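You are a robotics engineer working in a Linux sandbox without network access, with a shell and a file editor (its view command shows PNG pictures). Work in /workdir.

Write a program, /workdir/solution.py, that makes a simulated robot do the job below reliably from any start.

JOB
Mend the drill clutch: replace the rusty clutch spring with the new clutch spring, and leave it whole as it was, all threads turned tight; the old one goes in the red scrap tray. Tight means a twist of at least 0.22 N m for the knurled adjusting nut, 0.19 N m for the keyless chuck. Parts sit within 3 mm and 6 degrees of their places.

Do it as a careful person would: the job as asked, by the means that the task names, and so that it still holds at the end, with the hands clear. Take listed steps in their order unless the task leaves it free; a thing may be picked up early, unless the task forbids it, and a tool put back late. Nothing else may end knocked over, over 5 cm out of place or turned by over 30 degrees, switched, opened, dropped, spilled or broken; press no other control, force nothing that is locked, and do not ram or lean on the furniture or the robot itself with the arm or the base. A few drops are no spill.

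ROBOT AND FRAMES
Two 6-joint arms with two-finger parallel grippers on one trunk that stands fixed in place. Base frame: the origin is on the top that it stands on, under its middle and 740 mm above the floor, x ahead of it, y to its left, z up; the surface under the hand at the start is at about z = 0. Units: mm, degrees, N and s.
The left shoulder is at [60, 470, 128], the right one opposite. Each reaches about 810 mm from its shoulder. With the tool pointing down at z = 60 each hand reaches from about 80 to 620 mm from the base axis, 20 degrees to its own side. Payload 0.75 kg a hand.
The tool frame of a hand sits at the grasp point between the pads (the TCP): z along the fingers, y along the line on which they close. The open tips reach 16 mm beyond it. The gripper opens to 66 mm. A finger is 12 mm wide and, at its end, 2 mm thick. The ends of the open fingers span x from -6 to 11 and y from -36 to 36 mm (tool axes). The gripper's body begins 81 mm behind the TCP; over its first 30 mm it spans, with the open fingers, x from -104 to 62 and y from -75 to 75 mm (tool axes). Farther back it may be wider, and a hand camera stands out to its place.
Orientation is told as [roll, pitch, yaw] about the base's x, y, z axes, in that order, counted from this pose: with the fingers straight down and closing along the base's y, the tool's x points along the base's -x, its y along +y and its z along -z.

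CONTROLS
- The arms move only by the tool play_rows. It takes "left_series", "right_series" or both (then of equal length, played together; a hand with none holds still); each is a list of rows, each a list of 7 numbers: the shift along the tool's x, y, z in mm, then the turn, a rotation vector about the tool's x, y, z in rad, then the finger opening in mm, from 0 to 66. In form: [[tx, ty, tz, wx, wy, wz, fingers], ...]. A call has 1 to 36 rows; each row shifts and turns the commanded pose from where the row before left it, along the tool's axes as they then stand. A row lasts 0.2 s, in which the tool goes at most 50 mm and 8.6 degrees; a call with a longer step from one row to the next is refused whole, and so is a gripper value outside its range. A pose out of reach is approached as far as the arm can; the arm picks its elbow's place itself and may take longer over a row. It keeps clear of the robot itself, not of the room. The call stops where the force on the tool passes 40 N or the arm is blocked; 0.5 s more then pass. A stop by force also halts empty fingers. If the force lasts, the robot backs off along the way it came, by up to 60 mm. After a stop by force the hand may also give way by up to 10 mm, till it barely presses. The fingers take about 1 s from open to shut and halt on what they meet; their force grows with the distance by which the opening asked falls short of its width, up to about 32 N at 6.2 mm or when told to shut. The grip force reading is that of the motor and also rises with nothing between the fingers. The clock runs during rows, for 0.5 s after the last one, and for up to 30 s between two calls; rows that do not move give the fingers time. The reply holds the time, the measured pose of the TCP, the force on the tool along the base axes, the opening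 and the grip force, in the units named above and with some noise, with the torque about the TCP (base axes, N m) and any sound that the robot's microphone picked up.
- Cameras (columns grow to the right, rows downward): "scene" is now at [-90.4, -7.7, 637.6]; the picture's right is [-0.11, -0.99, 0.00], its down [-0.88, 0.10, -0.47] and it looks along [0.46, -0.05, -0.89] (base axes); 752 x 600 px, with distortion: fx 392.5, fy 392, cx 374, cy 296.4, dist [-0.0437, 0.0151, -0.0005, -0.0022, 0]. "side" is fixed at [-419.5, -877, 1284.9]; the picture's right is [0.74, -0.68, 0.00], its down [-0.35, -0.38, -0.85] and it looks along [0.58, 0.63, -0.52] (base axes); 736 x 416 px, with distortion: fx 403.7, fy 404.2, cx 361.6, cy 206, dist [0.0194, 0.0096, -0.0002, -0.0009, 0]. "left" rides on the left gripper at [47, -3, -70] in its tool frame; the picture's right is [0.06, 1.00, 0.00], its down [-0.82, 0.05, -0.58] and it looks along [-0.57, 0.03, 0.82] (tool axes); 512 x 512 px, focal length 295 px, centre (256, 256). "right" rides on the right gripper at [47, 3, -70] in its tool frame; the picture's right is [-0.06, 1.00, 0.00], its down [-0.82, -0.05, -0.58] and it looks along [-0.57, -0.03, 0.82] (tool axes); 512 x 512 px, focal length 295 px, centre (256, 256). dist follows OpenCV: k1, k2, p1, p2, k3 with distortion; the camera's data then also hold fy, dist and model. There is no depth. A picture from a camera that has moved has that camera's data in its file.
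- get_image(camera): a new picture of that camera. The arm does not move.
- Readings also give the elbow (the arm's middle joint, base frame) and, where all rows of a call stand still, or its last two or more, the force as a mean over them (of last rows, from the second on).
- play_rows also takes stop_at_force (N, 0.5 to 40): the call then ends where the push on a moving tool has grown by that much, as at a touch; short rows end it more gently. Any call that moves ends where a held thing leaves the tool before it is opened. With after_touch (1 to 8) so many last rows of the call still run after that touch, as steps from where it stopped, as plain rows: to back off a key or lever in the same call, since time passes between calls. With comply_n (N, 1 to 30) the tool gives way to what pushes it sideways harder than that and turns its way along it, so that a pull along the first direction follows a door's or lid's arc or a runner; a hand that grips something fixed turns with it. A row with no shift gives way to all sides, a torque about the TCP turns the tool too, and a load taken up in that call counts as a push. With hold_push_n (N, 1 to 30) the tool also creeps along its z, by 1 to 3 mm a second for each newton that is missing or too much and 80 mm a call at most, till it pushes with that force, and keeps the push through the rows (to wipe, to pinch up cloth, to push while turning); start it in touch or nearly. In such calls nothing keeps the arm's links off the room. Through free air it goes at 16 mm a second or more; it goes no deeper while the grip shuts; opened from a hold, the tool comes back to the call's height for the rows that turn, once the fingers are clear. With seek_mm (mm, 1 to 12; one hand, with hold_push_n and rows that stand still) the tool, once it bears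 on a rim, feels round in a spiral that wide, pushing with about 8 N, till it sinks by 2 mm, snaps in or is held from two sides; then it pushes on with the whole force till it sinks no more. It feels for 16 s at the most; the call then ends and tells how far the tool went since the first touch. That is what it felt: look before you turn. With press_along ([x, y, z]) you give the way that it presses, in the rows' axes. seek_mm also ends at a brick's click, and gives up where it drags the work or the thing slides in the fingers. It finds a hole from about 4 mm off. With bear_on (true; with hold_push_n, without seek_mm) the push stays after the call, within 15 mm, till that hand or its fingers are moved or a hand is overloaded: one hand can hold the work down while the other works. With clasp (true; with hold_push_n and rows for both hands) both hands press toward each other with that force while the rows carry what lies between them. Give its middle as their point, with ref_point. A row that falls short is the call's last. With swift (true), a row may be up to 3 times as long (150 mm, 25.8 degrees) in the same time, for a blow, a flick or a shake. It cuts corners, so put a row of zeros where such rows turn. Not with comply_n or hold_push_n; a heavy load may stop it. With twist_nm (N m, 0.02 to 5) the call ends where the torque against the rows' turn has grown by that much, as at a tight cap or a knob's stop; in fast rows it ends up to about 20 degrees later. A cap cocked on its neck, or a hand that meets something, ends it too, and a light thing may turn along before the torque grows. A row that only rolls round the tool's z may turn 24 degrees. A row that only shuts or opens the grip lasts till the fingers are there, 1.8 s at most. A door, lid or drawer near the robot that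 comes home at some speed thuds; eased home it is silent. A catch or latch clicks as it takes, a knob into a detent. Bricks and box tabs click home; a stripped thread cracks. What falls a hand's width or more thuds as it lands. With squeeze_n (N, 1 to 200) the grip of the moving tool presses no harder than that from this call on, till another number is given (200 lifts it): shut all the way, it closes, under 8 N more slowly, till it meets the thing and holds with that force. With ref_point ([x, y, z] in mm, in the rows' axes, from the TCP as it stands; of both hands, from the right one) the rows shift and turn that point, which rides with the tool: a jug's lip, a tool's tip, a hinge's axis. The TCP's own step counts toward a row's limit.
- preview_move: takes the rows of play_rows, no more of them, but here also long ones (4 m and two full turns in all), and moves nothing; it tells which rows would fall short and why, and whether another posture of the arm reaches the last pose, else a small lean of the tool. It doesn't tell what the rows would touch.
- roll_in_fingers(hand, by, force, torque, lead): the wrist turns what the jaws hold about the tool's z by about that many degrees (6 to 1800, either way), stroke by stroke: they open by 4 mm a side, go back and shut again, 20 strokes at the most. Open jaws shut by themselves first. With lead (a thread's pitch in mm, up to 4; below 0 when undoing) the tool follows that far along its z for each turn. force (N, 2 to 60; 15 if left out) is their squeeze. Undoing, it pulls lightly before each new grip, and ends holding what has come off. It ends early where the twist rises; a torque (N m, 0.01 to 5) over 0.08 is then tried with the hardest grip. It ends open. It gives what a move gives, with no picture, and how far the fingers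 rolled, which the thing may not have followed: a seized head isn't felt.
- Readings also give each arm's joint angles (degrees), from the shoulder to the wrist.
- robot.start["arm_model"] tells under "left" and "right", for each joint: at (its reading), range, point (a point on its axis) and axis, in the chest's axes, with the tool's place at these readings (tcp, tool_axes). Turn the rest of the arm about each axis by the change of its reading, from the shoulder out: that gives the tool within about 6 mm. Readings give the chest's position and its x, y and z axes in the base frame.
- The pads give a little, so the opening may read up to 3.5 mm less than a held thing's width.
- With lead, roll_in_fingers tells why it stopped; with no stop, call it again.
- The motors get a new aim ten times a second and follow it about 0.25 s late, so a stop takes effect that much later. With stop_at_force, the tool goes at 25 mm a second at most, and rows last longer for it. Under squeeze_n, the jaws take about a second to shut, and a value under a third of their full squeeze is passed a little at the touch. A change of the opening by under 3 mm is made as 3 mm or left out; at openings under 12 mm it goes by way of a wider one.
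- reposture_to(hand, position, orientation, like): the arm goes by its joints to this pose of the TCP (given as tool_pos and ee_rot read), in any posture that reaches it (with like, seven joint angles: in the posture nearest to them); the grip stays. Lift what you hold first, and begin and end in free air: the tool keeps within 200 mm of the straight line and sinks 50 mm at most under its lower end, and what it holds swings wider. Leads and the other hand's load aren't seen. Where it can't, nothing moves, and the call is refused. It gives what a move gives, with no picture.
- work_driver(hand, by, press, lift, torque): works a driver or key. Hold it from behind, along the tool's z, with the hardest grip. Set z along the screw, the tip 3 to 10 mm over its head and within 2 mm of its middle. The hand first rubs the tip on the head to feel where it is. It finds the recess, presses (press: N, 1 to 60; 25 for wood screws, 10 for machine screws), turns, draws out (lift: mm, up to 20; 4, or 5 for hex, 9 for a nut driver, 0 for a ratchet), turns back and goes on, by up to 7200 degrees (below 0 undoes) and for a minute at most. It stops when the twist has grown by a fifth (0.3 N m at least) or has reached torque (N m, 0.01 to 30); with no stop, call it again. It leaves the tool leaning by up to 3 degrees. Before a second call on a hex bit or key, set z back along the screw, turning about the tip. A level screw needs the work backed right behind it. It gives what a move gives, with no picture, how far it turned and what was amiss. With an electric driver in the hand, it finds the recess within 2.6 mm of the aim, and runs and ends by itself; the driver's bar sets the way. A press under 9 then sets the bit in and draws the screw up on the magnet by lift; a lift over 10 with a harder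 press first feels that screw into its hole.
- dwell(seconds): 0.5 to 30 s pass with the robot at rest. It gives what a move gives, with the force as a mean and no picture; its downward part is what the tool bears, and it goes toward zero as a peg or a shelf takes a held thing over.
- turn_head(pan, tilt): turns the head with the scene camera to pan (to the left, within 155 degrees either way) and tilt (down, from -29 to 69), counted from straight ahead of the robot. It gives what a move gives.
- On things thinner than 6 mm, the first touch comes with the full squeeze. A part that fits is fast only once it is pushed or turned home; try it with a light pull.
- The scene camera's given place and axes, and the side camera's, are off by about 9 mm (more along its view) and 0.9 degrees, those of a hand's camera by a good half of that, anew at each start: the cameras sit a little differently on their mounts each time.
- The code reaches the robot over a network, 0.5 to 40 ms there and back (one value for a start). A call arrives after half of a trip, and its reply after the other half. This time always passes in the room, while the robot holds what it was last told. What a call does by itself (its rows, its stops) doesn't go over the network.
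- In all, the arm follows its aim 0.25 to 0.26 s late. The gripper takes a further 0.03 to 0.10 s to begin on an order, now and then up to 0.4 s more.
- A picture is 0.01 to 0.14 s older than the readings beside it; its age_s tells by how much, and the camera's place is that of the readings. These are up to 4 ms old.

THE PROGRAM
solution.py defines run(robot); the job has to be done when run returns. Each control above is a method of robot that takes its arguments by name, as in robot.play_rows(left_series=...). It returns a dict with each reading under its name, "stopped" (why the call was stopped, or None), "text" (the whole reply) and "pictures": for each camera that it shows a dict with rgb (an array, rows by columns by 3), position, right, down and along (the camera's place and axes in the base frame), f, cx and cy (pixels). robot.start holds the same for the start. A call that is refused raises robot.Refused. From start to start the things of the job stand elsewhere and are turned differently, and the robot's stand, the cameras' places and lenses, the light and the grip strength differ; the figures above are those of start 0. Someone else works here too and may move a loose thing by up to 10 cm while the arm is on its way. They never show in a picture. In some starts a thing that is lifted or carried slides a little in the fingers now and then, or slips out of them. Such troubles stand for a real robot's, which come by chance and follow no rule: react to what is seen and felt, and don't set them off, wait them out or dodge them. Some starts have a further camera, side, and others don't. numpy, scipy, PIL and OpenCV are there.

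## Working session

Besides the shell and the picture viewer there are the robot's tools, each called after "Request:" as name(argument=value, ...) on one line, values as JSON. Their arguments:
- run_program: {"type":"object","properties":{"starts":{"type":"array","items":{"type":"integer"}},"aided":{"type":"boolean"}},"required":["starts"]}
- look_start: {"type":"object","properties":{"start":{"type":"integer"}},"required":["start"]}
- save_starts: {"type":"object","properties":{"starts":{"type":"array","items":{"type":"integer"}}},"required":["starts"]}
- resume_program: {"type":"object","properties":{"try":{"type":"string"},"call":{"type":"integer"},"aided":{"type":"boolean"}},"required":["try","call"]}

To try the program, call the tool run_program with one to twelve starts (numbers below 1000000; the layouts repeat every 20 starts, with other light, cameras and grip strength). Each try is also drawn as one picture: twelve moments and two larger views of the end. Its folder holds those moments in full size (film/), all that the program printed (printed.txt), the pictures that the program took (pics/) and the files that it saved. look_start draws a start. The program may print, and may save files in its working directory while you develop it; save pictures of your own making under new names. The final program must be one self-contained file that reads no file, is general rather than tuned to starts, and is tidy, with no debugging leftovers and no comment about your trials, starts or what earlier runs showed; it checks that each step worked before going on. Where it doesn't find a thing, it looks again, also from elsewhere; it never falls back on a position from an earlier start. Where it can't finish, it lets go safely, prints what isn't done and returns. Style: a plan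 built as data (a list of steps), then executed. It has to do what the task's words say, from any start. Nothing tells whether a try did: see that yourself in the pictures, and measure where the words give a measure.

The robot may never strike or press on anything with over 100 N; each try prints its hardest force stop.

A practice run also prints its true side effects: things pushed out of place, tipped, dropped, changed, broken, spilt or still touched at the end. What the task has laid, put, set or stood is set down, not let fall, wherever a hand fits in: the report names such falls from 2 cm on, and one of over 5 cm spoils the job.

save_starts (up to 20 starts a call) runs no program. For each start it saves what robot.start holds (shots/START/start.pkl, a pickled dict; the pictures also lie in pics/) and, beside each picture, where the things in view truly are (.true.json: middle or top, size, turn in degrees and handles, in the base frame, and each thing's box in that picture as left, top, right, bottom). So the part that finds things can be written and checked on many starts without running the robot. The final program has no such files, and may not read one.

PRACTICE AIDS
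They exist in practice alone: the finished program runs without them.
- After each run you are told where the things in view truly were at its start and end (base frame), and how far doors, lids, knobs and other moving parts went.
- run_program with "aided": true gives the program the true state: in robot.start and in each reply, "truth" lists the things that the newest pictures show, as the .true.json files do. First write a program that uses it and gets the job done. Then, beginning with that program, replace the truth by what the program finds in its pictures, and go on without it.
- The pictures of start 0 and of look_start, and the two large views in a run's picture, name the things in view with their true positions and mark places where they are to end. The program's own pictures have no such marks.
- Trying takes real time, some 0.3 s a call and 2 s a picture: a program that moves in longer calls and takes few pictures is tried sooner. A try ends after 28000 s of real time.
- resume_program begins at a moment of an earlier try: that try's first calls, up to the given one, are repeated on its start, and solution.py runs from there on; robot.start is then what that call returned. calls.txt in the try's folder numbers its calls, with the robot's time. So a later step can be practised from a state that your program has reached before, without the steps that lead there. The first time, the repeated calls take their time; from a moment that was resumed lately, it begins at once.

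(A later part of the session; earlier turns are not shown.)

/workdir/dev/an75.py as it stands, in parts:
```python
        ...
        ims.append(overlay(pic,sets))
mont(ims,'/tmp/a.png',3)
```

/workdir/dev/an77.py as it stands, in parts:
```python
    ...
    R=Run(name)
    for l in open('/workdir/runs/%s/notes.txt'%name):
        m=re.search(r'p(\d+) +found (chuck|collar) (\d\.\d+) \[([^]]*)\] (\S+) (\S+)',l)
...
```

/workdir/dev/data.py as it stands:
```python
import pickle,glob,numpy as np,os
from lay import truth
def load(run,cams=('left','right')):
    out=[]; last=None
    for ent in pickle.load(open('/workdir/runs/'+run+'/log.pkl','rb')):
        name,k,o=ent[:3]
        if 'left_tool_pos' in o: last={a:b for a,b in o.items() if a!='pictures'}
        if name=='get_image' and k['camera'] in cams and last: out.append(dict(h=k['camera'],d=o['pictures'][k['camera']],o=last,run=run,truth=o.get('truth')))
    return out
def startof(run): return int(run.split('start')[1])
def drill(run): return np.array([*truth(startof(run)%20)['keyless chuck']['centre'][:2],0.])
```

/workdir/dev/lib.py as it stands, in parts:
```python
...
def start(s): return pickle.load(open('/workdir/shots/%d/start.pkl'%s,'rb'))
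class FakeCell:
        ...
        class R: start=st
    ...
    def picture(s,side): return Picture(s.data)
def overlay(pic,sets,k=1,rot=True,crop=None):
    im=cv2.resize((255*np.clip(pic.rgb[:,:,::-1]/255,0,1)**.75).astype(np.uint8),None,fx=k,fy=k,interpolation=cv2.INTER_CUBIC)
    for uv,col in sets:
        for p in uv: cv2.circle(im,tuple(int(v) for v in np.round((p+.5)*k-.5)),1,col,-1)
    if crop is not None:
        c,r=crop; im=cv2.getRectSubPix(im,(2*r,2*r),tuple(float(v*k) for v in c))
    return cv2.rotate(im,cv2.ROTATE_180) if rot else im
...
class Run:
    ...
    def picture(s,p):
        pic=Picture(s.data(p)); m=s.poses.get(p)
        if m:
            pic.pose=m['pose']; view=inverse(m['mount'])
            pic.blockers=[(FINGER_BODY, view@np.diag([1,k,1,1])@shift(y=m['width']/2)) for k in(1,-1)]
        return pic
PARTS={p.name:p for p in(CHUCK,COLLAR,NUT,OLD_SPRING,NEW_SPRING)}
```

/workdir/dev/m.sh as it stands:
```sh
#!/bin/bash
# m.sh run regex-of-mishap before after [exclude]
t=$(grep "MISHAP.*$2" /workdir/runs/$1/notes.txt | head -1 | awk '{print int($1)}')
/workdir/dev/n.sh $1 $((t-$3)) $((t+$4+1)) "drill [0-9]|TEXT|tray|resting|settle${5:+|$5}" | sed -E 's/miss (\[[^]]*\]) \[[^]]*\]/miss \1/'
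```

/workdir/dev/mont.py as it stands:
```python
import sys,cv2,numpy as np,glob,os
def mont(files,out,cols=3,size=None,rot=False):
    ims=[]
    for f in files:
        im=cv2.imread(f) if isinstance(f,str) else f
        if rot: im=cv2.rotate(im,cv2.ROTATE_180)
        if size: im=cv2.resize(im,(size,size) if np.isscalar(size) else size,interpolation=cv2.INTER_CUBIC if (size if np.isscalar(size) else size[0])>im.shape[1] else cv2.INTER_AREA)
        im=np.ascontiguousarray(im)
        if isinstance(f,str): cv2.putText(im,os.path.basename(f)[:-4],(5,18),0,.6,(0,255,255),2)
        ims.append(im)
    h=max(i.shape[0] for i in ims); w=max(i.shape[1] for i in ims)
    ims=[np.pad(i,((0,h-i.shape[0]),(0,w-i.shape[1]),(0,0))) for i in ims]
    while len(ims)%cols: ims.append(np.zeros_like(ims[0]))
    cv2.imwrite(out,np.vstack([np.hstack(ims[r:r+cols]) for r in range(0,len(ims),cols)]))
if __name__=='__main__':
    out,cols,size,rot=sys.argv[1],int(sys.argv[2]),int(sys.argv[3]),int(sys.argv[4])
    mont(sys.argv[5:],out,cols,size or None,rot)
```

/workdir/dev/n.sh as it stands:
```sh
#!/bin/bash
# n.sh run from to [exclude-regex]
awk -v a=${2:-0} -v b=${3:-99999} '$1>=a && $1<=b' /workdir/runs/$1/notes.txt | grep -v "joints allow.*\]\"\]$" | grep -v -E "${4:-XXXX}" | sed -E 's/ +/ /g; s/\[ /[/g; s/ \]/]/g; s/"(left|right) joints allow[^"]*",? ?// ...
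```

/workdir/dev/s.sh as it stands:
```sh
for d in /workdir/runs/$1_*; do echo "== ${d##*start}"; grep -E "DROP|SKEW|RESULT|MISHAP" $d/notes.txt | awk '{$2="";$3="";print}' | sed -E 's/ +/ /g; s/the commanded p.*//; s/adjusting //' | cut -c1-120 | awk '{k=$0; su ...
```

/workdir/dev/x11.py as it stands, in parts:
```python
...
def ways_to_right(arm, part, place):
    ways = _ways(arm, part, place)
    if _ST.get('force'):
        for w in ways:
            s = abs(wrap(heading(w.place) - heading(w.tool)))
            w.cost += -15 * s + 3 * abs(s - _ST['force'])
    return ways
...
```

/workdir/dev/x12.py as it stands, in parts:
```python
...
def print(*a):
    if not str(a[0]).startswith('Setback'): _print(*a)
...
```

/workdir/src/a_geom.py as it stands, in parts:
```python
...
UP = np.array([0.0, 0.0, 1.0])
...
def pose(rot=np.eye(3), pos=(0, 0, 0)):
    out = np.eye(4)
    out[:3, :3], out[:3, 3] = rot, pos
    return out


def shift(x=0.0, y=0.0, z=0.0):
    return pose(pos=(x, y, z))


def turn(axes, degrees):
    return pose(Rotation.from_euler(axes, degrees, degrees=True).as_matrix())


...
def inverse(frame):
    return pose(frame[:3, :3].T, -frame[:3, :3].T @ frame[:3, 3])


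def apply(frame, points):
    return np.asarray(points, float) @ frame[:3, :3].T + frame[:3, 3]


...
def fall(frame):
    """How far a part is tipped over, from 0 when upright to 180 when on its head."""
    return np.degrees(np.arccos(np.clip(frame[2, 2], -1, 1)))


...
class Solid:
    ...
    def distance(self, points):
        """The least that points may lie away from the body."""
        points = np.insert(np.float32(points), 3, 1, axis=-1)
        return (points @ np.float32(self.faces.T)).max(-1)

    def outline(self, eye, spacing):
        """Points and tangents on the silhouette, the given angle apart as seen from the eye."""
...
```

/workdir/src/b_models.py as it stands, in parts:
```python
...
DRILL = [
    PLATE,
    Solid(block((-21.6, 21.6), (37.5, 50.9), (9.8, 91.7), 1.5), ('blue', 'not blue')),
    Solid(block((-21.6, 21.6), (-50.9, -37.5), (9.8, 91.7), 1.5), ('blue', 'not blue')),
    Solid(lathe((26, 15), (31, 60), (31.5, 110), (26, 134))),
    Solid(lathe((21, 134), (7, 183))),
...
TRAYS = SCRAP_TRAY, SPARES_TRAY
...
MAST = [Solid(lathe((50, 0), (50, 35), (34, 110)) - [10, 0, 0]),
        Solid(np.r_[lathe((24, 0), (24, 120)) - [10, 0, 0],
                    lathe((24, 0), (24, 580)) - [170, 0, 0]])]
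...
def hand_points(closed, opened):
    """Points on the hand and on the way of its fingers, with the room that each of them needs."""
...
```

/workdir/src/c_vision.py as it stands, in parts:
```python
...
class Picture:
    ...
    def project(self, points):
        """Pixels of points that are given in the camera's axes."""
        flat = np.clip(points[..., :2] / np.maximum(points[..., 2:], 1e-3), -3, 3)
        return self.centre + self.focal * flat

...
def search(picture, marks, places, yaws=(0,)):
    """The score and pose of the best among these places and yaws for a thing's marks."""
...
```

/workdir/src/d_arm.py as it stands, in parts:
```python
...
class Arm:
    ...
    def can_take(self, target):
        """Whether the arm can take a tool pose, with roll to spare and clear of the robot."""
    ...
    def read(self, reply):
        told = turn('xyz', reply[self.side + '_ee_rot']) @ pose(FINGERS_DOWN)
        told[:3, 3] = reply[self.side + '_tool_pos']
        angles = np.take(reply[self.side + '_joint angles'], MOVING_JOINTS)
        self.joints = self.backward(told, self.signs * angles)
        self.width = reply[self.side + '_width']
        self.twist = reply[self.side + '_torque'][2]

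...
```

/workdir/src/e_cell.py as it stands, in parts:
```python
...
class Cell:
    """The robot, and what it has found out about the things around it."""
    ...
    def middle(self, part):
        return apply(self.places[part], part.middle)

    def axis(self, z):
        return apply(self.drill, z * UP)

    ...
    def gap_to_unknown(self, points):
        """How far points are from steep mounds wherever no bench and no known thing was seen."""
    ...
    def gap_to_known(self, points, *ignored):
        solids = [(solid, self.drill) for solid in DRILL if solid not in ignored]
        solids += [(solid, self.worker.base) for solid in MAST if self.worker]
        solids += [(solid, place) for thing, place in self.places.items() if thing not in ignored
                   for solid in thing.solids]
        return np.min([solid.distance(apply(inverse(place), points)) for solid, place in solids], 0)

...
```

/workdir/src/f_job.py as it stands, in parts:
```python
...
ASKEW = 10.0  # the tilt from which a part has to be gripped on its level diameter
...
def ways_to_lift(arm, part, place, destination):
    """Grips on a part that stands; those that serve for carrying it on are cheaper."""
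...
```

```bash
cd /workdir; bash dev/s.sh 057
```

```text
== 14

119.1 DROP chuck [287.2 32.1 0. ] | RESULT chuck ok 110 0
253.2 DROP chuck [239.7 122.7 0. ] | RESULT chuck ok 72 0
349.0 DROP chuck [216.8 150.1 0. ] | RESULT chuck ok 144 0
520.3 DROP collar [ 31.7 -66.9 0. ] | RESULT collar ok 124 0
743.8 DROP nut [230.7 149.1 0. ] | RESULT nut ok 81 0
849.6 DROP nut [ 72.7 -26.3 0. ] | MISHAP the hands find no room at the nut x5 | RESULT nut FAILED 17 5
== 16

119.7 DROP chuck [91.7 21.4 0. ] | RESULT chuck ok 123 0
267.1 DROP chuck [73.7 45.6 0. ] | RESULT chuck ok 39 0
329.6 DROP chuck [ 37.3 148.2 0. ] | RESULT chuck ok 26 0
377.0 DROP collar [298. 44.3 0. ] | MISHAP the right arm was stopped: stopped in row 33 (right hand): the force on the tool passed its limit at 51 N ( | MISHAP the hands find no room at the collar x4 | RESULT collar FAILED 154 5
637.9 DROP nut [115.7 137.8 0. ] | RESULT nut ok 31 0
693.8 DROP nut [174.4 231.2 0. ] | MISHAP the hands find no room at the nut x5 | RESULT nut FAILED 15 5
== 19

122.7 DROP chuck [68.3 38.2 0. ] | MISHAP the hands find no room at the chuck x5 | RESULT chuck FAILED 120 5
268.5 DROP collar [ 99.8 -127.8 0. ] | MISHAP the collar is no longer where it was | MISHAP the hands find no room at the collar x4 | RESULT collar FAILED 51 5
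428.0 DROP nut [255.4 -78.9 0. ] | RESULT nut ok 32 0
483.0 DROP nut [ 24.6 -101. 0. ] | MISHAP the nut is no longer where it was | RESULT nut ok 38 1
543.7 DROP nut [ 185.7 -163.1 0. ] | MISHAP the hands find no room at the nut | RESULT nut ok 34 1
== 2

115.9 DROP chuck [149.8 25.1 0. ] | MISHAP the place for the chuck is no longer free | RESULT chuck ok 144 1
286.2 DROP chuck [243.4 191.4 0. ] | MISHAP the chuck is no longer where it was x3 | RESULT chuck ok 105 3
417.5 DROP chuck [251.9 162.2 0. ] | RESULT chuck ok 116 0
556.9 DROP collar [315.6 139.7 0. ] | MISHAP the hands find no room at the collar | MISHAP the collar is no longer where it was x2 | MISHAP the hands find no room at the collar | MISHAP the collar is no longer where it was | RESULT collar FAILED 90 5
747.8 DROP nut [253.5 223.8 0. ] | RESULT nut ok 76 0
850.5 DROP nut [205. -5.6 0. ] | RESULT nut ok 45 0
921.9 DROP nut [107.4 285.8 0. ] | RESULT nut ok 34 0
== 5

119.5 DROP chuck [192.8 217.2 0. ] | RESULT chuck ok 34 0
178.7 DROP chuck [173.1 281.8 0. ] | RESULT chuck ok 66 0
269.5 DROP chuck [190.9 176.7 0. ] | RESULT chuck ok 94 0
383.8 DROP collar [ 97.2 265.6 0. ] | RESULT collar ok 30 0
518.3 DROP nut [110.3 144.7 0. ] | RESULT nut ok 29 0
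574.0 DROP nut [204.7 10.2 0. ] | RESULT nut ok 43 0
642.0 DROP nut [243.4 -82.7 0. ] | MISHAP the hands find no room at the nut | MISHAP the right arm was stopped: stopped (right hand): the force on the tool passed its limit at 40 N (the readin | RESULT nut ok 166 2
== 6

134.0 DROP chuck [ 263.7 -185.9 0. ] | RESULT chuck ok 88 0
245.9 DROP chuck [254. -79.5 0. ] | RESULT chuck ok 74 0
344.8 DROP chuck [ 149.5 -221. 0. ] | RESULT chuck ok 93 0
458.9 DROP collar [ 170.6 -190.3 0. ] | RESULT collar ok 83 0
641.7 DROP nut [256.6 -34.1 0. ] | RESULT nut ok 84 0
751.9 DROP nut [267.9 17.7 0. ] | RESULT nut ok 30 0
808.1 DROP nut [80.2 39.7 0. ] | RESULT nut ok 28 0
== 7

117.8 DROP chuck [233.6 168.9 0. ] | MISHAP the chuck is not seen on the bench, so it may be on the spindle | MISHAP the chuck is not seen on the spindle | MISHAP the chuck is not seen upright in the fingers | MISHAP the chuck did not come down to its place | MISHAP the left arm was stopped: stopped in row 4 (left hand): the held thing left the tool;  | RESULT chuck FAILED 294 5
433.0 DROP collar [113.3 59.3 0. ] | RESULT collar ok 118 0
657.1 DROP nut [230.7 171. 0. ] | MISHAP the left arm was stopped: stopped in row 4 (left hand): the force on the tool passed its limit at 42 N (the | MISHAP the left arm was stopped: stopped in row 4 (left hand): the force on the tool passed its limit at 47 N (the | MISHAP the place for the nut is no longer free | RESULT nut ok 58 3
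741.4 DROP nut [ 99.2 227.5 0. ] | RESULT nut ok 29 0
798.4 DROP nut [262.7 133.2 0. ] | RESULT nut ok 78 0
== 9

130.7 DROP chuck [ 99.3 -59.7 0. ] | MISHAP the chuck is not seen on the bench, so it may be on the spindle | MISHAP the chuck is not seen on the spindle | MISHAP the chuck is not seen on the bench, so it may be on the spindle | MISHAP the chuck is not seen on the spindle | MISHAP the chuck is not seen on the bench, so it may be on the spindle | RESULT chuck FAILED 279 5
437.1 DROP collar [ 108.4 -165.3 0. ] | MISHAP the collar is no longer where it was | RESULT collar ok 52 1
590.5 DROP nut [272.5 -29.9 0. ] | RESULT nut ok 34 0
650.1 DROP nut [65.7 46.1 0. ] | RESULT nut ok 39 0
715.3 DROP nut [ 11.1 -226.2 0. ] | MISHAP the nut is no longer where it was | MISHAP the hands find no room at the nut x2 | MISHAP the left arm was stopped: out of reach | MISHAP the hands find no room at the nut | RESULT nut FAILED 130 5
```

```bash
cd /workdir && W=200 bash dev/m.sh 057_start16 'passed its limit' 14 1 "spot|finger" | cut -c1-260; grep -E "TRUTH clutch collar" runs/057_start16/notes.txt | tail -3 | cut -c1-120; echo; W=200 bash dev/m.sh 057_start5 'passed its limit' 22 1 "spot" | cut -c1-260; echo;  W=200 bash dev/m.sh 057_start7 'passed its limit' 16 1 "spot" | cut -c1-260
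```

```text
 405.5 c245 p66 move left 12 [323. 477. 308.6] miss [-1.1 0.5 -1.4]
 412.6 c246 p66 move right 42 [649. -300.8 317.7] miss [-29.7 -17. 239.7] stopped in row 33 (right hand): the force on the tool passed its limit at 51 N (the readings are from afte
 412.6 c246 p66 MISHAP the right arm was stopped: stopped in row 33 (right hand): the force on the tool passed its limit at 51 N (the readings are from after the stop); the commanded pose is now the m
 374.4 c235 p62      TRUTH clutch collar [338.0, 251.0, 27.0] [-9.0, 64.0] tilt 89 yaw 88.00
 377.0 c236 p62      TRUTH clutch collar [357.0, 676.0, 27.0] [-11.0, 64.0] tilt 90 yaw -93.00
 379.0 c237 p62      TRUTH clutch collar [357.0, 677.0, 27.0] [-11.0, 64.0] tilt 90 yaw -93.00

 667.5 c419 p109 move left 31 [304.3 462. 310.3] miss [-1. -0.5 0.3]
 671.8 c420 p109 move right 18 [204.6 -132.1 203.8] miss [-1.2 -0.1 0.8]
 671.8 c421 p110 found adjusting nut 1.74 [224.4 -80.4 10.] 0.00 0.00
 671.8 c421 p110 roomiest right 20.85 0.70 [230.3 -81. 9.2] roll -75.33 lean 32.00 fall 0.00
 679.9 c422 p110 move right 26 [231. -81.4 40.7] miss [0.7 -0.4 -0.3]
 679.9 c423 p111 found adjusting nut 1.42 [224.2 -80.7 7.7] 1.31 -158.81
 683.6 c424 p111 fingers 59.60 59.80 [231.5 -82.1 39.7]
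 684.4 c426 p112 match adjusting nut 0.64 [224.2 -80.7 1.7] [224.9 -80.6 1.7]
 685.5 c427 p112 TRUTH knurled adjusting nut [220.0, -69.0, 17.0] [5.0, 28.0] tilt 11 yaw 127.00
 685.5 c427 p112 move right 2 [230.1 -75.9 22.] miss [-0.7 5.4 13.1]
 685.5 c428 p113 match adjusting nut 0.45 [224.9 -80.6 1.7] [232.6 -75.4 2.4]
 687.0 c429 p113 TRUTH knurled adjusting nut [220.0, -67.0, 18.0] [6.0, 30.0] tilt 13 yaw 127.00
 687.0 c429 p113 MISHAP the right arm was stopped: stopped (right hand): the force on the tool passed its limit at 40 N (the readings are from after the stop); the commanded pose is now the measured o
 688.4 c430 p113 TRUTH knurled adjusting nut [221.0, -61.0, 10.0] [4.0, 16.0] tilt 0 yaw 127.00
 688.4 c430 p113 fingers 66.00 65.80 [231.8 -74. 23.1]

 667.0 c307 p82 move left 19 [232.5 174.1 36.3] miss [0.1 0.3 -0.7]
 667.0 c308 p83 found adjusting nut 1.83 [230. 171. 6.] 0.00 0.00
 668.2 c309 p83 fingers 59.60 59.60 [232.7 174.7 35.9]
 669.0 c311 p84 match adjusting nut 0.65 [230. 171. 0.] [228.6 171.1 0.]
 670.1 c312 p84 move left 2 [231. 172.6 2.5] miss [-0.1 -0.1 -1.]
 670.1 c313 p85 match adjusting nut 0.66 [228.6 171.1 0.] [229.6 171.9 -1.6]
 672.6 c315 p85 TRUTH knurled adjusting nut [220.0, 168.0, 6.0] [0.0, 12.0] tilt 0 yaw -14.00
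 672.6 c315 p85 fingers 0 39.10 [231.3 173.8 -0.3]
 674.0 c316 p85 TRUTH knurled adjusting nut [221.0, 168.0, 31.0] [25.0, 37.0] tilt 0 yaw -14.00
 674.0 c316 p85 move left 4 [229.7 172. 22.9] miss [0.4 -0.6 -0.5]
 674.0 c317 p86 hold? 0.66
 674.0 c317 p86 hold? 0.66
 674.0 c317 p86 hold adjusting nut 0.66 [1.9 -0.2 17.7] change [0.5 -0.2 -0.4] -0.59
 674.0 c317 p86 roomiest left -6.29 7.10 [29.8 208.1 1.7] roll 0.00 lean -0.60 fall 0.00
 682.2 c318 p86 TRUTH knurled adjusting nut [24.0, 215.0, 52.0] [46.0, 58.0] tilt 1 yaw -140.00
 682.2 c318 p86 move left 34 [30.3 209.6 44.8] miss [0.3 -0.4 -0.2]
 682.2 c319 p87 hold? 0.66
 682.2 c319 p87 hold? 0.66
 682.2 c319 p87 hold adjusting nut 0.66 [2.1 -0. 17.1] change [-0.2 -0. 0.7] -0.11
 683.9 c320 p87 TRUTH knurled adjusting nut [35.0, 212.0, 48.0] [41.0, 55.0] tilt 2 yaw -130.00
 683.9 c320 p87 TRUTH keyless chuck [39.0, 216.0, 21.0] [-3.0, 45.0] tilt 90 yaw -7.00
 683.9 c320 p87 move left 5 [40.9 205.1 33.6] miss [10.9 -4.9 25.6] stopped in row 4 (left hand): the force on the tool passed its limit at 42 N (the readings are from after the st
 683.9 c320 p87 MISHAP the left arm was stopped: stopped in row 4 (left hand): the force on the tool passed its limit at 42 N (the readings are from after the stop); the commanded pose is now the meas
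 683.9 c320 p87 roomiest left -4.79 7.56 [30.9 208. 1.] roll 29.74 lean -0.71 fall 0.00
```

```bash
cd /workdir && f() { grep -E "found|roomiest|MISHAP|SKEW|hold [a-z]" runs/$1/notes.txt | awk -v a=$2 -v b=$3 '$1>a && $1<b' | sed -E 's/ +/ /g' | cut -c1-125; echo; }; f 057_start16 377 535 | head -14; f 057_start2 556 650 | head -14; f 057_start7 117 415 | head -24; f 057_start16 693 712 | head -3; f 057_start19 122 240 | head -5
```

```text
 383.9 c240 p64 found collar 1.34 [-5.2 37. 26.6] 73.49 -158.60
 391.1 c242 p65 found collar 1.34 [-25.2 49.5 26.5] 90.00 -114.00
 397.9 c244 p66 found collar 1.51 [ 673. -282. 26.5] 90.00 -32.00
 397.9 c244 p66 roomiest right 591.77 2.82 [ 678.7 -283.8 25.6] roll -31.51 lean 50.00 fall 90.00
 412.6 c246 p66 MISHAP the right arm was stopped: stopped in row 33 (right hand): the force on the tool passed its limit at 5
 421.9 c251 p68 found collar 1.60 [714.5 58. 26.5] 90.00 24.00
 421.9 c251 p68 MISHAP the hands find no room at the collar
 432.0 c256 p70 found collar 1.48 [ 676.2 -257.9 26.5] 90.00 -35.00
 442.4 c262 p73 found collar 1.35 [712.8 43.2 26.5] 90.00 -9.00
 451.4 c267 p75 found collar 1.61 [717.3 80.2 26.5] 90.00 20.00
 451.4 c267 p75 MISHAP the hands find no room at the collar
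 462.4 c272 p77 found collar 1.47 [ 690. -155.3 26.5] 90.00 -28.00
 489.6 c283 p82 found collar 1.57 [715.5 71.9 26.5] 90.00 51.00
 489.6 c283 p82 MISHAP the hands find no room at the collar
 558.5 c324 p95 found collar 1.35 [217.7 165.2 55.3] 80.63 -94.26
 562.4 c326 p96 found collar 1.38 [215. 155.7 29.3] 180.00 0.00
 566.6 c328 p97 found collar 1.42 [214.7 165.8 36.7] 75.04 -94.32
 572.6 c330 p98 found collar 1.66 [216.3 166.3 37.8] 74.88 -93.83
 572.6 c330 p98 roomiest left 426.42 1.58 [216.5 166.8 29.6] roll 135.22 lean -20.00 fall 74.88
 581.4 c332 p99 found collar 1.58 [212. 151.9 48.1] 96.50 -92.36
 581.4 c332 p99 MISHAP the hands find no room at the collar
 590.9 c334 p100 found collar 1.57 [216.2 165.3 43. ] 76.61 -92.06
 590.9 c334 p100 roomiest left 476.36 1.62 [214.6 159.7 47.4] roll -42.46 lean 30.00 fall 76.61
 599.8 c338 p102 MISHAP the collar is no longer where it was
 605.7 c340 p103 found collar 1.53 [194.5 170.1 50.1] 74.40 -93.79
 605.7 c340 p103 roomiest left 226.03 1.21 [194.1 164.3 54.5] roll -27.17 lean 30.00 fall 74.40
 614.4 c344 p105 MISHAP the collar is no longer where it was
 619.8 c346 p106 found collar 1.61 [215.6 169.9 50.2] 73.62 -93.67
 191.8 c95 p25 found chuck 1.42 [266. 139.1 22.5] 77.15 -17.07
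 214.4 c101 p28 MISHAP the chuck is not seen on the bench, so it may be on the spindle
 232.5 c108 p30 MISHAP the chuck is not seen on the spindle
 240.0 c113 p32 found chuck 1.32 [ 3.3 -7.4 26.2] 84.91 2.40
 251.8 c117 p34 found chuck 1.30 [266.6 136.4 22. ] 73.05 -16.82
 257.9 c119 p35 found chuck 1.37 [267. 136.5 21.3] 79.30 -17.13
 335.9 c138 p44 roomiest left 687.92 1.05 [271.2 132.3 25.7] roll 12.19 lean 30.00 fall 79.30
 351.7 c141 p45 found chuck 1.38 [269.8 130.3 20.8] 90.00 -25.00
 351.7 c141 p45 roomiest left 727.66 1.22 [273.3 125.6 25.2] roll 4.22 lean 30.00 fall 90.00
 357.8 c143 p46 found chuck 1.43 [266.9 137.1 26.4] 77.05 -17.46
 357.8 c143 p46 roomiest left 672.89 1.05 [271. 132.9 21.8] roll 11.64 lean 30.00 fall 77.05
 363.4 c145 p47 found chuck 1.46 [251.8 139.9 19.6] 106.10 163.22
 363.4 c145 p47 roomiest left 533.61 1.22 [252.9 138.9 21.9] roll -165.91 lean -40.00 fall 106.10
 390.5 c157 p51 hold chuck 0.19 [24.7 -0. 30.7] change [ 2. -0. 0.9] 0.04
 390.5 c157 p51 MISHAP the chuck is not seen upright in the fingers
 390.5 c157 p51 roomiest left 353.66 3.06 [ 30.2 212. 22.3] roll 0.00 lean -23.76 fall 90.00
 404.1 c160 p52 hold chuck 0.18 [28.8 -0.4 32.1] change [ 1.6 -0.4 -3.3] 2.69
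 409.6 c163 p52 MISHAP the chuck did not come down to its place
 409.6 c163 p52 roomiest left 355.16 5.41 [ 31.1 211.6 22.3] roll -29.51 lean -23.76 fall 90.00
 411.6 c164 p52 MISHAP the left arm was stopped: stopped in row 4 (left hand): the held thing left the tool; the commanded po

 697.1 c405 p108 found adjusting nut 1.49 [191.9 219. 10.4] 17.93 -61.77
 699.6 c407 p109 found adjusting nut 1.57 [192. 217.9 7.3] 15.74 -68.02
 699.6 c407 p109 MISHAP the hands find no room at the adjusting nut
 149.6 c84 p18 found chuck 1.55 [102.4 31.1 26.4] 69.83 -5.73
 149.6 c84 p18 MISHAP the hands find no room at the chuck
 153.8 c86 p19 found chuck 1.45 [103. 31.4 28.3] 69.64 -5.06
 164.4 c90 p21 found chuck 1.41 [103.5 33.2 32.6] 66.40 -3.13
 176.4 c94 p23 found chuck 1.65 [101.9 30.1 25.5] 70.49 -4.84
```

```bash
cd /workdir/dev; cat > ph.py <<'EOF'
from lib import *
import re
ims=[]
for a in sys.argv[2:]:
    if 'start' in a: R=Run(a); L=open('/workdir/runs/%s/notes.txt'%a).read(); continue
    p=int(a); pic=R.picture(p); m=re.findall(r' p%d +found (.*?) (\d\.\d+) \[([^]]*)\] (\S+) (\S+)'%p,L); sets=[]; c=(256,256)
    if m:
        n,s,mid,f,b=m[-1]; part=PARTS[n]; place=shift(*map(float,mid.split()))@turn('yz',[float(f),float(b)])@shift(*-part.middle)
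        uv=pic.project(apply(inverse(pic.pose)@place,part.body.outline(apply(inverse(place),pic.pose[:3,3]),0.02)[0])); sets=[(uv,(255,0,255))]; c=np.clip(uv.mean(0),130,382)
    im=np.ascontiguousarray(overlay(pic,sets,k=1.5,crop=(c,195)) if m else cv2.resize(overlay(pic,[]),(390,390))); cv2.putText(im,R.name[9:]+':'+a+' '+(m[-1][1] if m else ''),(5,18),0,.6,(0,255,255),2); ims.append(im)
mont(ims,'/tmp/a.png',int(sys.argv[1]))
EOF
python3 ph.py 4 057_start16 64 66 68 109 057_start2 96 98 100 057_start19 23 057_start7 25 35 47 51
```

```text
(no output)
```

View /tmp/a.png

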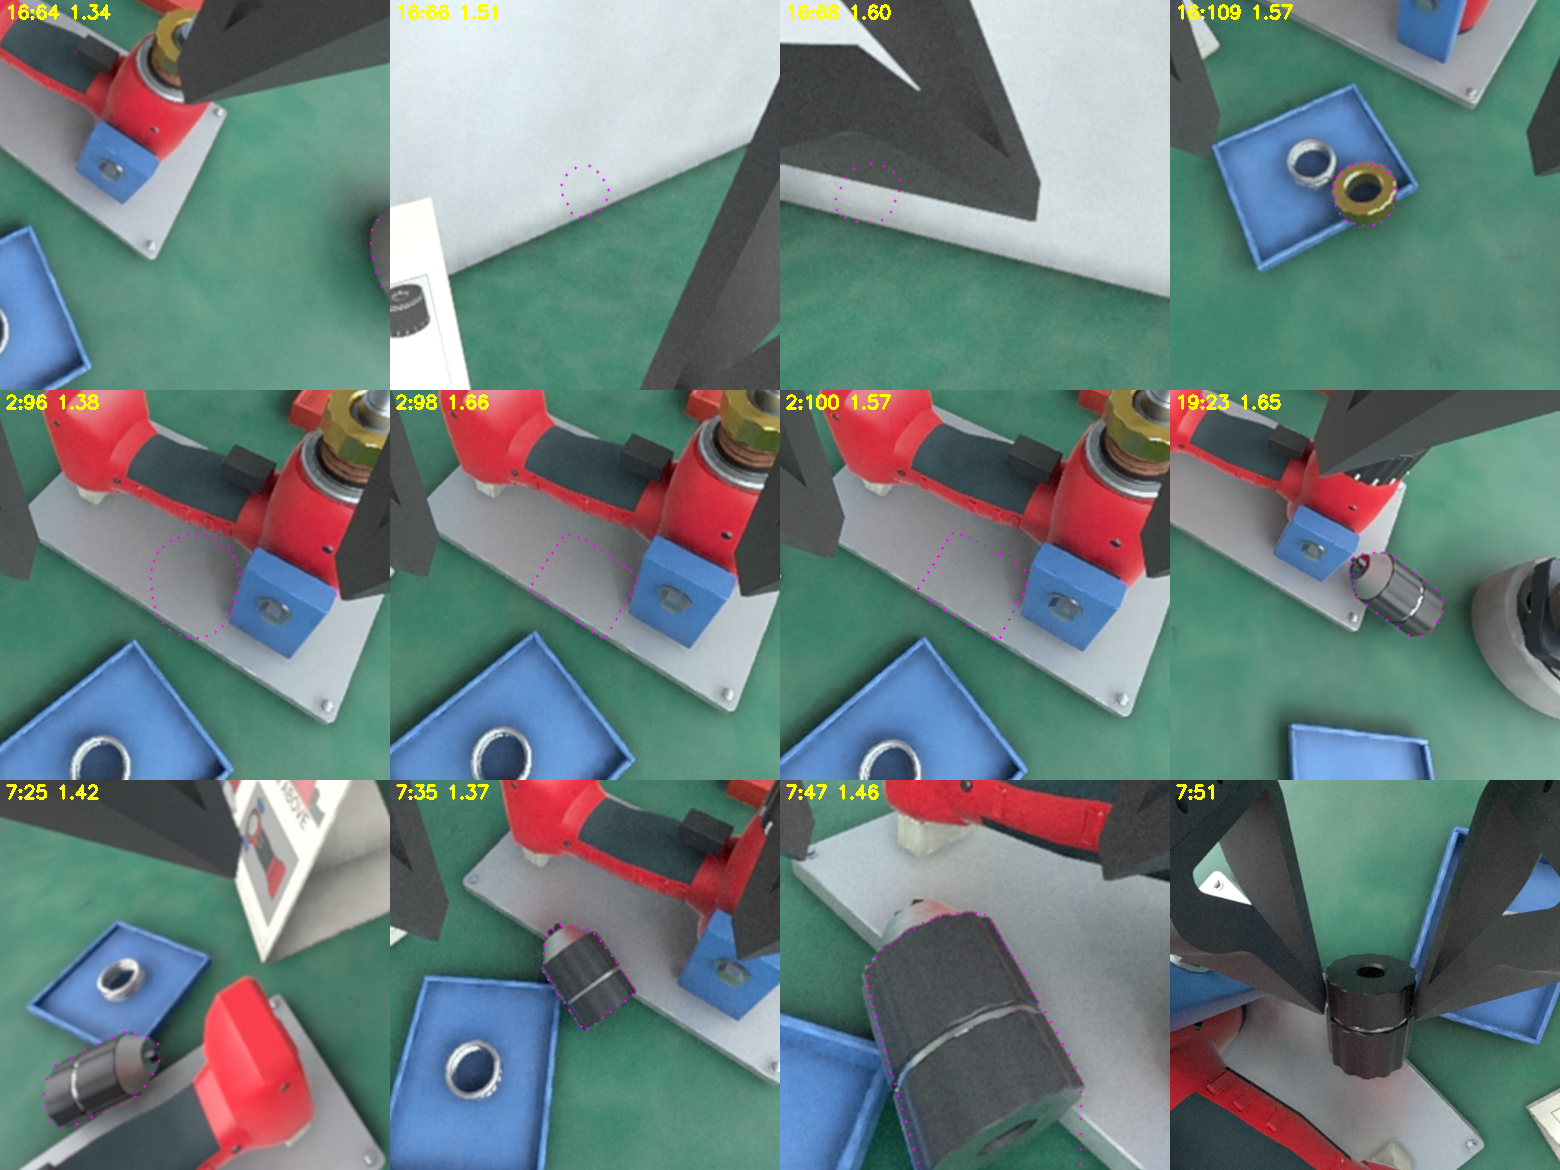

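```bash
cd /workdir/dev; cat > an78.py <<'EOF'
from lib import *
import re
def state(name,t):
    R=Run(name); L=open('/workdir/runs/%s/notes.txt'%name).read().splitlines()
    i=next(i for i,l in enumerate(L) if 'no room' in l and float(l.split()[0])>t); l=[x for x in L[:i] if ' found ' in x][-1]
    m=re.search(r'p(\d+) +found (.*?) (\d\.\d+) \[([^]]*)\] (\S+) (\S+)',l); p=int(m.group(1)); part=PARTS[m.group(2)]
    place=shift(*map(float,m.group(4).split()))@turn('yz',[float(m.group(5)),float(m.group(6))])@shift(*-part.middle)
    class Rb: start=R.start
    c=Cell(Rb); M=R.poses[p]; c.drill=M['drill']; T={t.name:t for t in (*TRAYS,*PARTS.values())}; c.places={T[n]:v for n,v in M['places'].items()}; c.bare=R.bare; c.places[part]=place
    ax=[x for x in R.start['truth'] if x['name']=='keyless chuck'][0]['centre'][:2]
    for a in c.arms: a.model[6:8]=c.drill[:2,3]-ax
    c.worker=c.arms[0]; return c,part,place
if __name__=='__main__':
  for name,t in (('057_start14',850),('057_start19',122),('057_start19',270),('057_start16',694),('056_start7',1110),('056_start7',1536),('057_start5',642),('057_start19',544)):
    c,part,place=state(name,t)
    ways=[w for arm in c.arms for w in (ways_to_right(arm,part,place) if fall(place)>=ASKEW else ways_to_lift(arm,part,place,()))]
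    room=c.room([w.tool for w in ways],part); o=np.argsort(-room); ok=[i for i in o[:300] if ways[i].arm.can_take(ways[i].tool)]
    print(name,part.name,c.middle(part),round(fall(place)),'drill',c.axis(0)[:2],'best',room[o[0]].round(2))
    for i in ok[:2]:
        w=ways[i]; P=hand_points(2*part.radius,part.opening); H=apply(w.tool,P[:,:3]); terms={'unknown':c.gap_to_unknown(H),'up':c.gap_to_known(H+45*UP,part)}
        for k,s in enumerate(DRILL): terms['drill%d'%k]=s.distance(apply(inverse(c.drill),H))
        for k,s in enumerate(MAST): terms['mast%d'%k]=s.distance(apply(inverse(c.worker.base),H))
        for th,pl in c.places.items():
            if th is not part: terms[th.name]=np.min([s.distance(apply(inverse(pl),H)) for s in th.solids],0)
        print('    ',room[i].round(2),w.arm.side,[(k,round((v/P[:,3]).min(),2).item(),P[(v/P[:,3]).argmin(),:3].round().tolist()) for k,v in terms.items() if (v/P[:,3]).min()<0.6])
EOF
python3 an78.py | cut -c1-250
```

```text
057_start14 adjusting nut [ 70.5 -25.1   6. ] 0 drill [162.    -8.24] best 0.29
     -0.2 right [('up', 0.56, [-32.0, -75.0, -72.0]), ('drill0', 0.28, [11.0, -31.0, 8.0]), ('drill2', -0.2, [-4.0, -75.0, -72.0]), ('drill3', -0.1, [-32.0, -75.0, -72.0])]
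     -0.53 left [('up', 0.18, [-32.0, 50.0, -72.0]), ('drill2', 0.08, [-80.0, 25.0, -82.0]), ('drill3', -0.53, [-32.0, 50.0, -105.0]), ('drill4', 0.1, [-40.0, 40.0, -130.0]), ('rusty spring', 0.43, [-40.0, 40.0, -130.0])]
057_start19 chuck [102.4  31.1  26.4] 70 drill [162.4   -8.17] best 0.97
     0.97 left []
     0.97 right []
057_start19 collar [47.9 -7.  26.5] 90 drill [162.4   -8.17] best -0.33
     -0.33 left [('up', -0.07, [40.0, -40.0, -130.0]), ('drill2', 0.32, [62.0, 14.0, -90.0]), ('drill3', -0.12, [62.0, -14.0, -90.0]), ('drill4', -0.33, [40.0, -40.0, -130.0]), ('rusty spring', 0.27, [40.0, -40.0, -130.0]), ('adjusting nut', 0.4, [40
     -0.33 right [('up', -0.07, [40.0, -40.0, -130.0]), ('drill2', 0.32, [62.0, 14.0, -90.0]), ('drill3', -0.12, [62.0, -14.0, -90.0]), ('drill4', -0.33, [40.0, -40.0, -130.0]), ('rusty spring', 0.27, [40.0, -40.0, -130.0]), ('adjusting nut', 0.4, [4
057_start16 adjusting nut [192.  217.9   7.3] 16 drill [197.    45.34] best -0.14
     -0.18 left [('spares tray', -0.18, [1.0, -21.0, 16.0]), ('new spring', -0.06, [-4.0, 31.0, 16.0])]
     -0.2 left [('spares tray', -0.2, [6.0, 21.0, 16.0]), ('new spring', -0.12, [11.0, -31.0, 16.0])]
056_start7 chuck [106.3  30.2  31.5] 0 drill [194.44  52.  ] best 0.95
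     0.95 right []
     0.88 left []
056_start7 adjusting nut [ 90.2 -10.2   6. ] 0 drill [194.44  52.  ] best 1.01
     0.43 right [('drill2', 0.43, [24.0, -75.0, -72.0])]
     0.28 left [('up', 0.42, [-80.0, 25.0, -82.0]), ('drill2', 0.37, [-104.0, 25.0, -82.0]), ('drill3', 0.28, [-80.0, 25.0, -82.0])]
057_start5 adjusting nut [226.4 -78.9   5.2] 29 drill [182.16  91.26] best 0.0
     0.0 left [('scrap tray', 0.0, [-4.0, 31.0, 8.0])]
     0.0 left [('scrap tray', 0.0, [-4.0, 31.0, 8.0])]
057_start19 adjusting nut [ 133.7 -250.9   10. ] 0 drill [162.4   -8.17] best 0.71
     0.66 right []
     0.66 right []
```

```bash
cd /workdir && ls src dev && wc -l src/* && cat dev/build.py && cat dev/ed.py
```

```text
dev:
P.pkl
P2.pkl
an1.py
an10.py
an11.py
an12.py
an13.py
an14.py
an15.py
an16.py
an17.py
an18.py
an19.py
an2.py
an20.py
an21.py
an22.py
an23.py
an24.py
an25.py
an26.py
an27.py
an28.py
an29.py
an3.py
an30.py
an31.py
an32.py
an33.py
an34.py
an35.py
an36.py
an37.py
an4.py
an40.py
an41.py
an42.py
an43.py
an44.py
an45.py
an5.py
an50.py
an51.py
an52.py
an53.py
an54.py
an55.py
an56.py
an57.py
an58.py
an59.py
an6.py
an60.py
an61.py
an62.py
an63.py
an64.py
an65.py
an66.py
an67.py
an7.py
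an70.py
an71.py
an72.py
an73.py
an74.py
an75.py
an76.py
an77.py
an78.py
an8.py
an9.py
ba.py
base0.py
base1.py
build.py
cache.py
cal0.pkl
data.py
e40.py
e41.py
e42.py
e43.py
e60.py
e61.py
e62.py
e63.py
e64.py
e65.py
e66.py
e67.py
e68.py
e69.py
e70.py
e71.py
e72.py
e73.py
e74.py
e75.py
e76.py
e77.py
e78.py
e79.py
ed.py
est0.pkl
est1.pkl
fb.py
ff.pkl
finger.pkl
fits.pkl
fits2.pkl
fr.py
fr_022_start0.pkl
fr_022_start1.pkl
fr_022_start13.pkl
fr_022_start18.pkl
fr_022_start6.pkl
fr_022_start8.pkl
harness.py
held.pkl
holds.pkl
kin.py
lay.py
lib.py
loose.pkl
ls0.py
m.sh
mont.py
n.sh
names.py
onspindle.pkl
ph.py
pick.py
replay.py
s.sh
side.py
t1.py
t2.py
v.py
vis0.py
vis1.py
vis2.py
x1.py
x10.py
x11.py
x12.py
x2.py
x3.py
x4.py
x5.py
x6.py
x7.py
x8.py
x9.py

src:
a_geom.py
b_models.py
c_vision.py
d_arm.py
e_cell.py
f_job.py
  172 src/a_geom.py
  143 src/b_models.py
  305 src/c_vision.py
  421 src/d_arm.py
  322 src/e_cell.py
  577 src/f_job.py
 1940 total
import sys,glob
s=''.join(open(f).read().rstrip('\n')+'\n\n\n' for f in sorted(glob.glob('/workdir/src/[a-f]_*.py'))).rstrip('\n')+'\n'
if 'final' in sys.argv: s=''.join(l for l in s.splitlines(True) if not l.rstrip().endswith('#DEV'))
else:
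    s+=open('/workdir/dev/harness.py').read()
    for a in sys.argv[1:]: s+=open(a).read()
compile(s,'s','exec'); open('/workdir/solution.py','w').write(s); print(len(s.splitlines()),'lines')
def sub(f,a,b):
    f='/workdir/src/'+f; s=open(f).read(); assert s.count(a)==1,(f,a,s.count(a)); open(f,'w').write(s.replace(a,b))
def span(f,a,b,new):
    f='/workdir/src/'+f; s=open(f).read(); assert s.count(a)==1,(f,a,s.count(a)); i=s.index(a); j=s.index(b,i+1) if b else len(s); open(f,'w').write(s[:i]+new+s[j:])
A,B,C,D,E,F='a_geom.py b_models.py c_vision.py d_arm.py e_cell.py f_job.py'.split()
```

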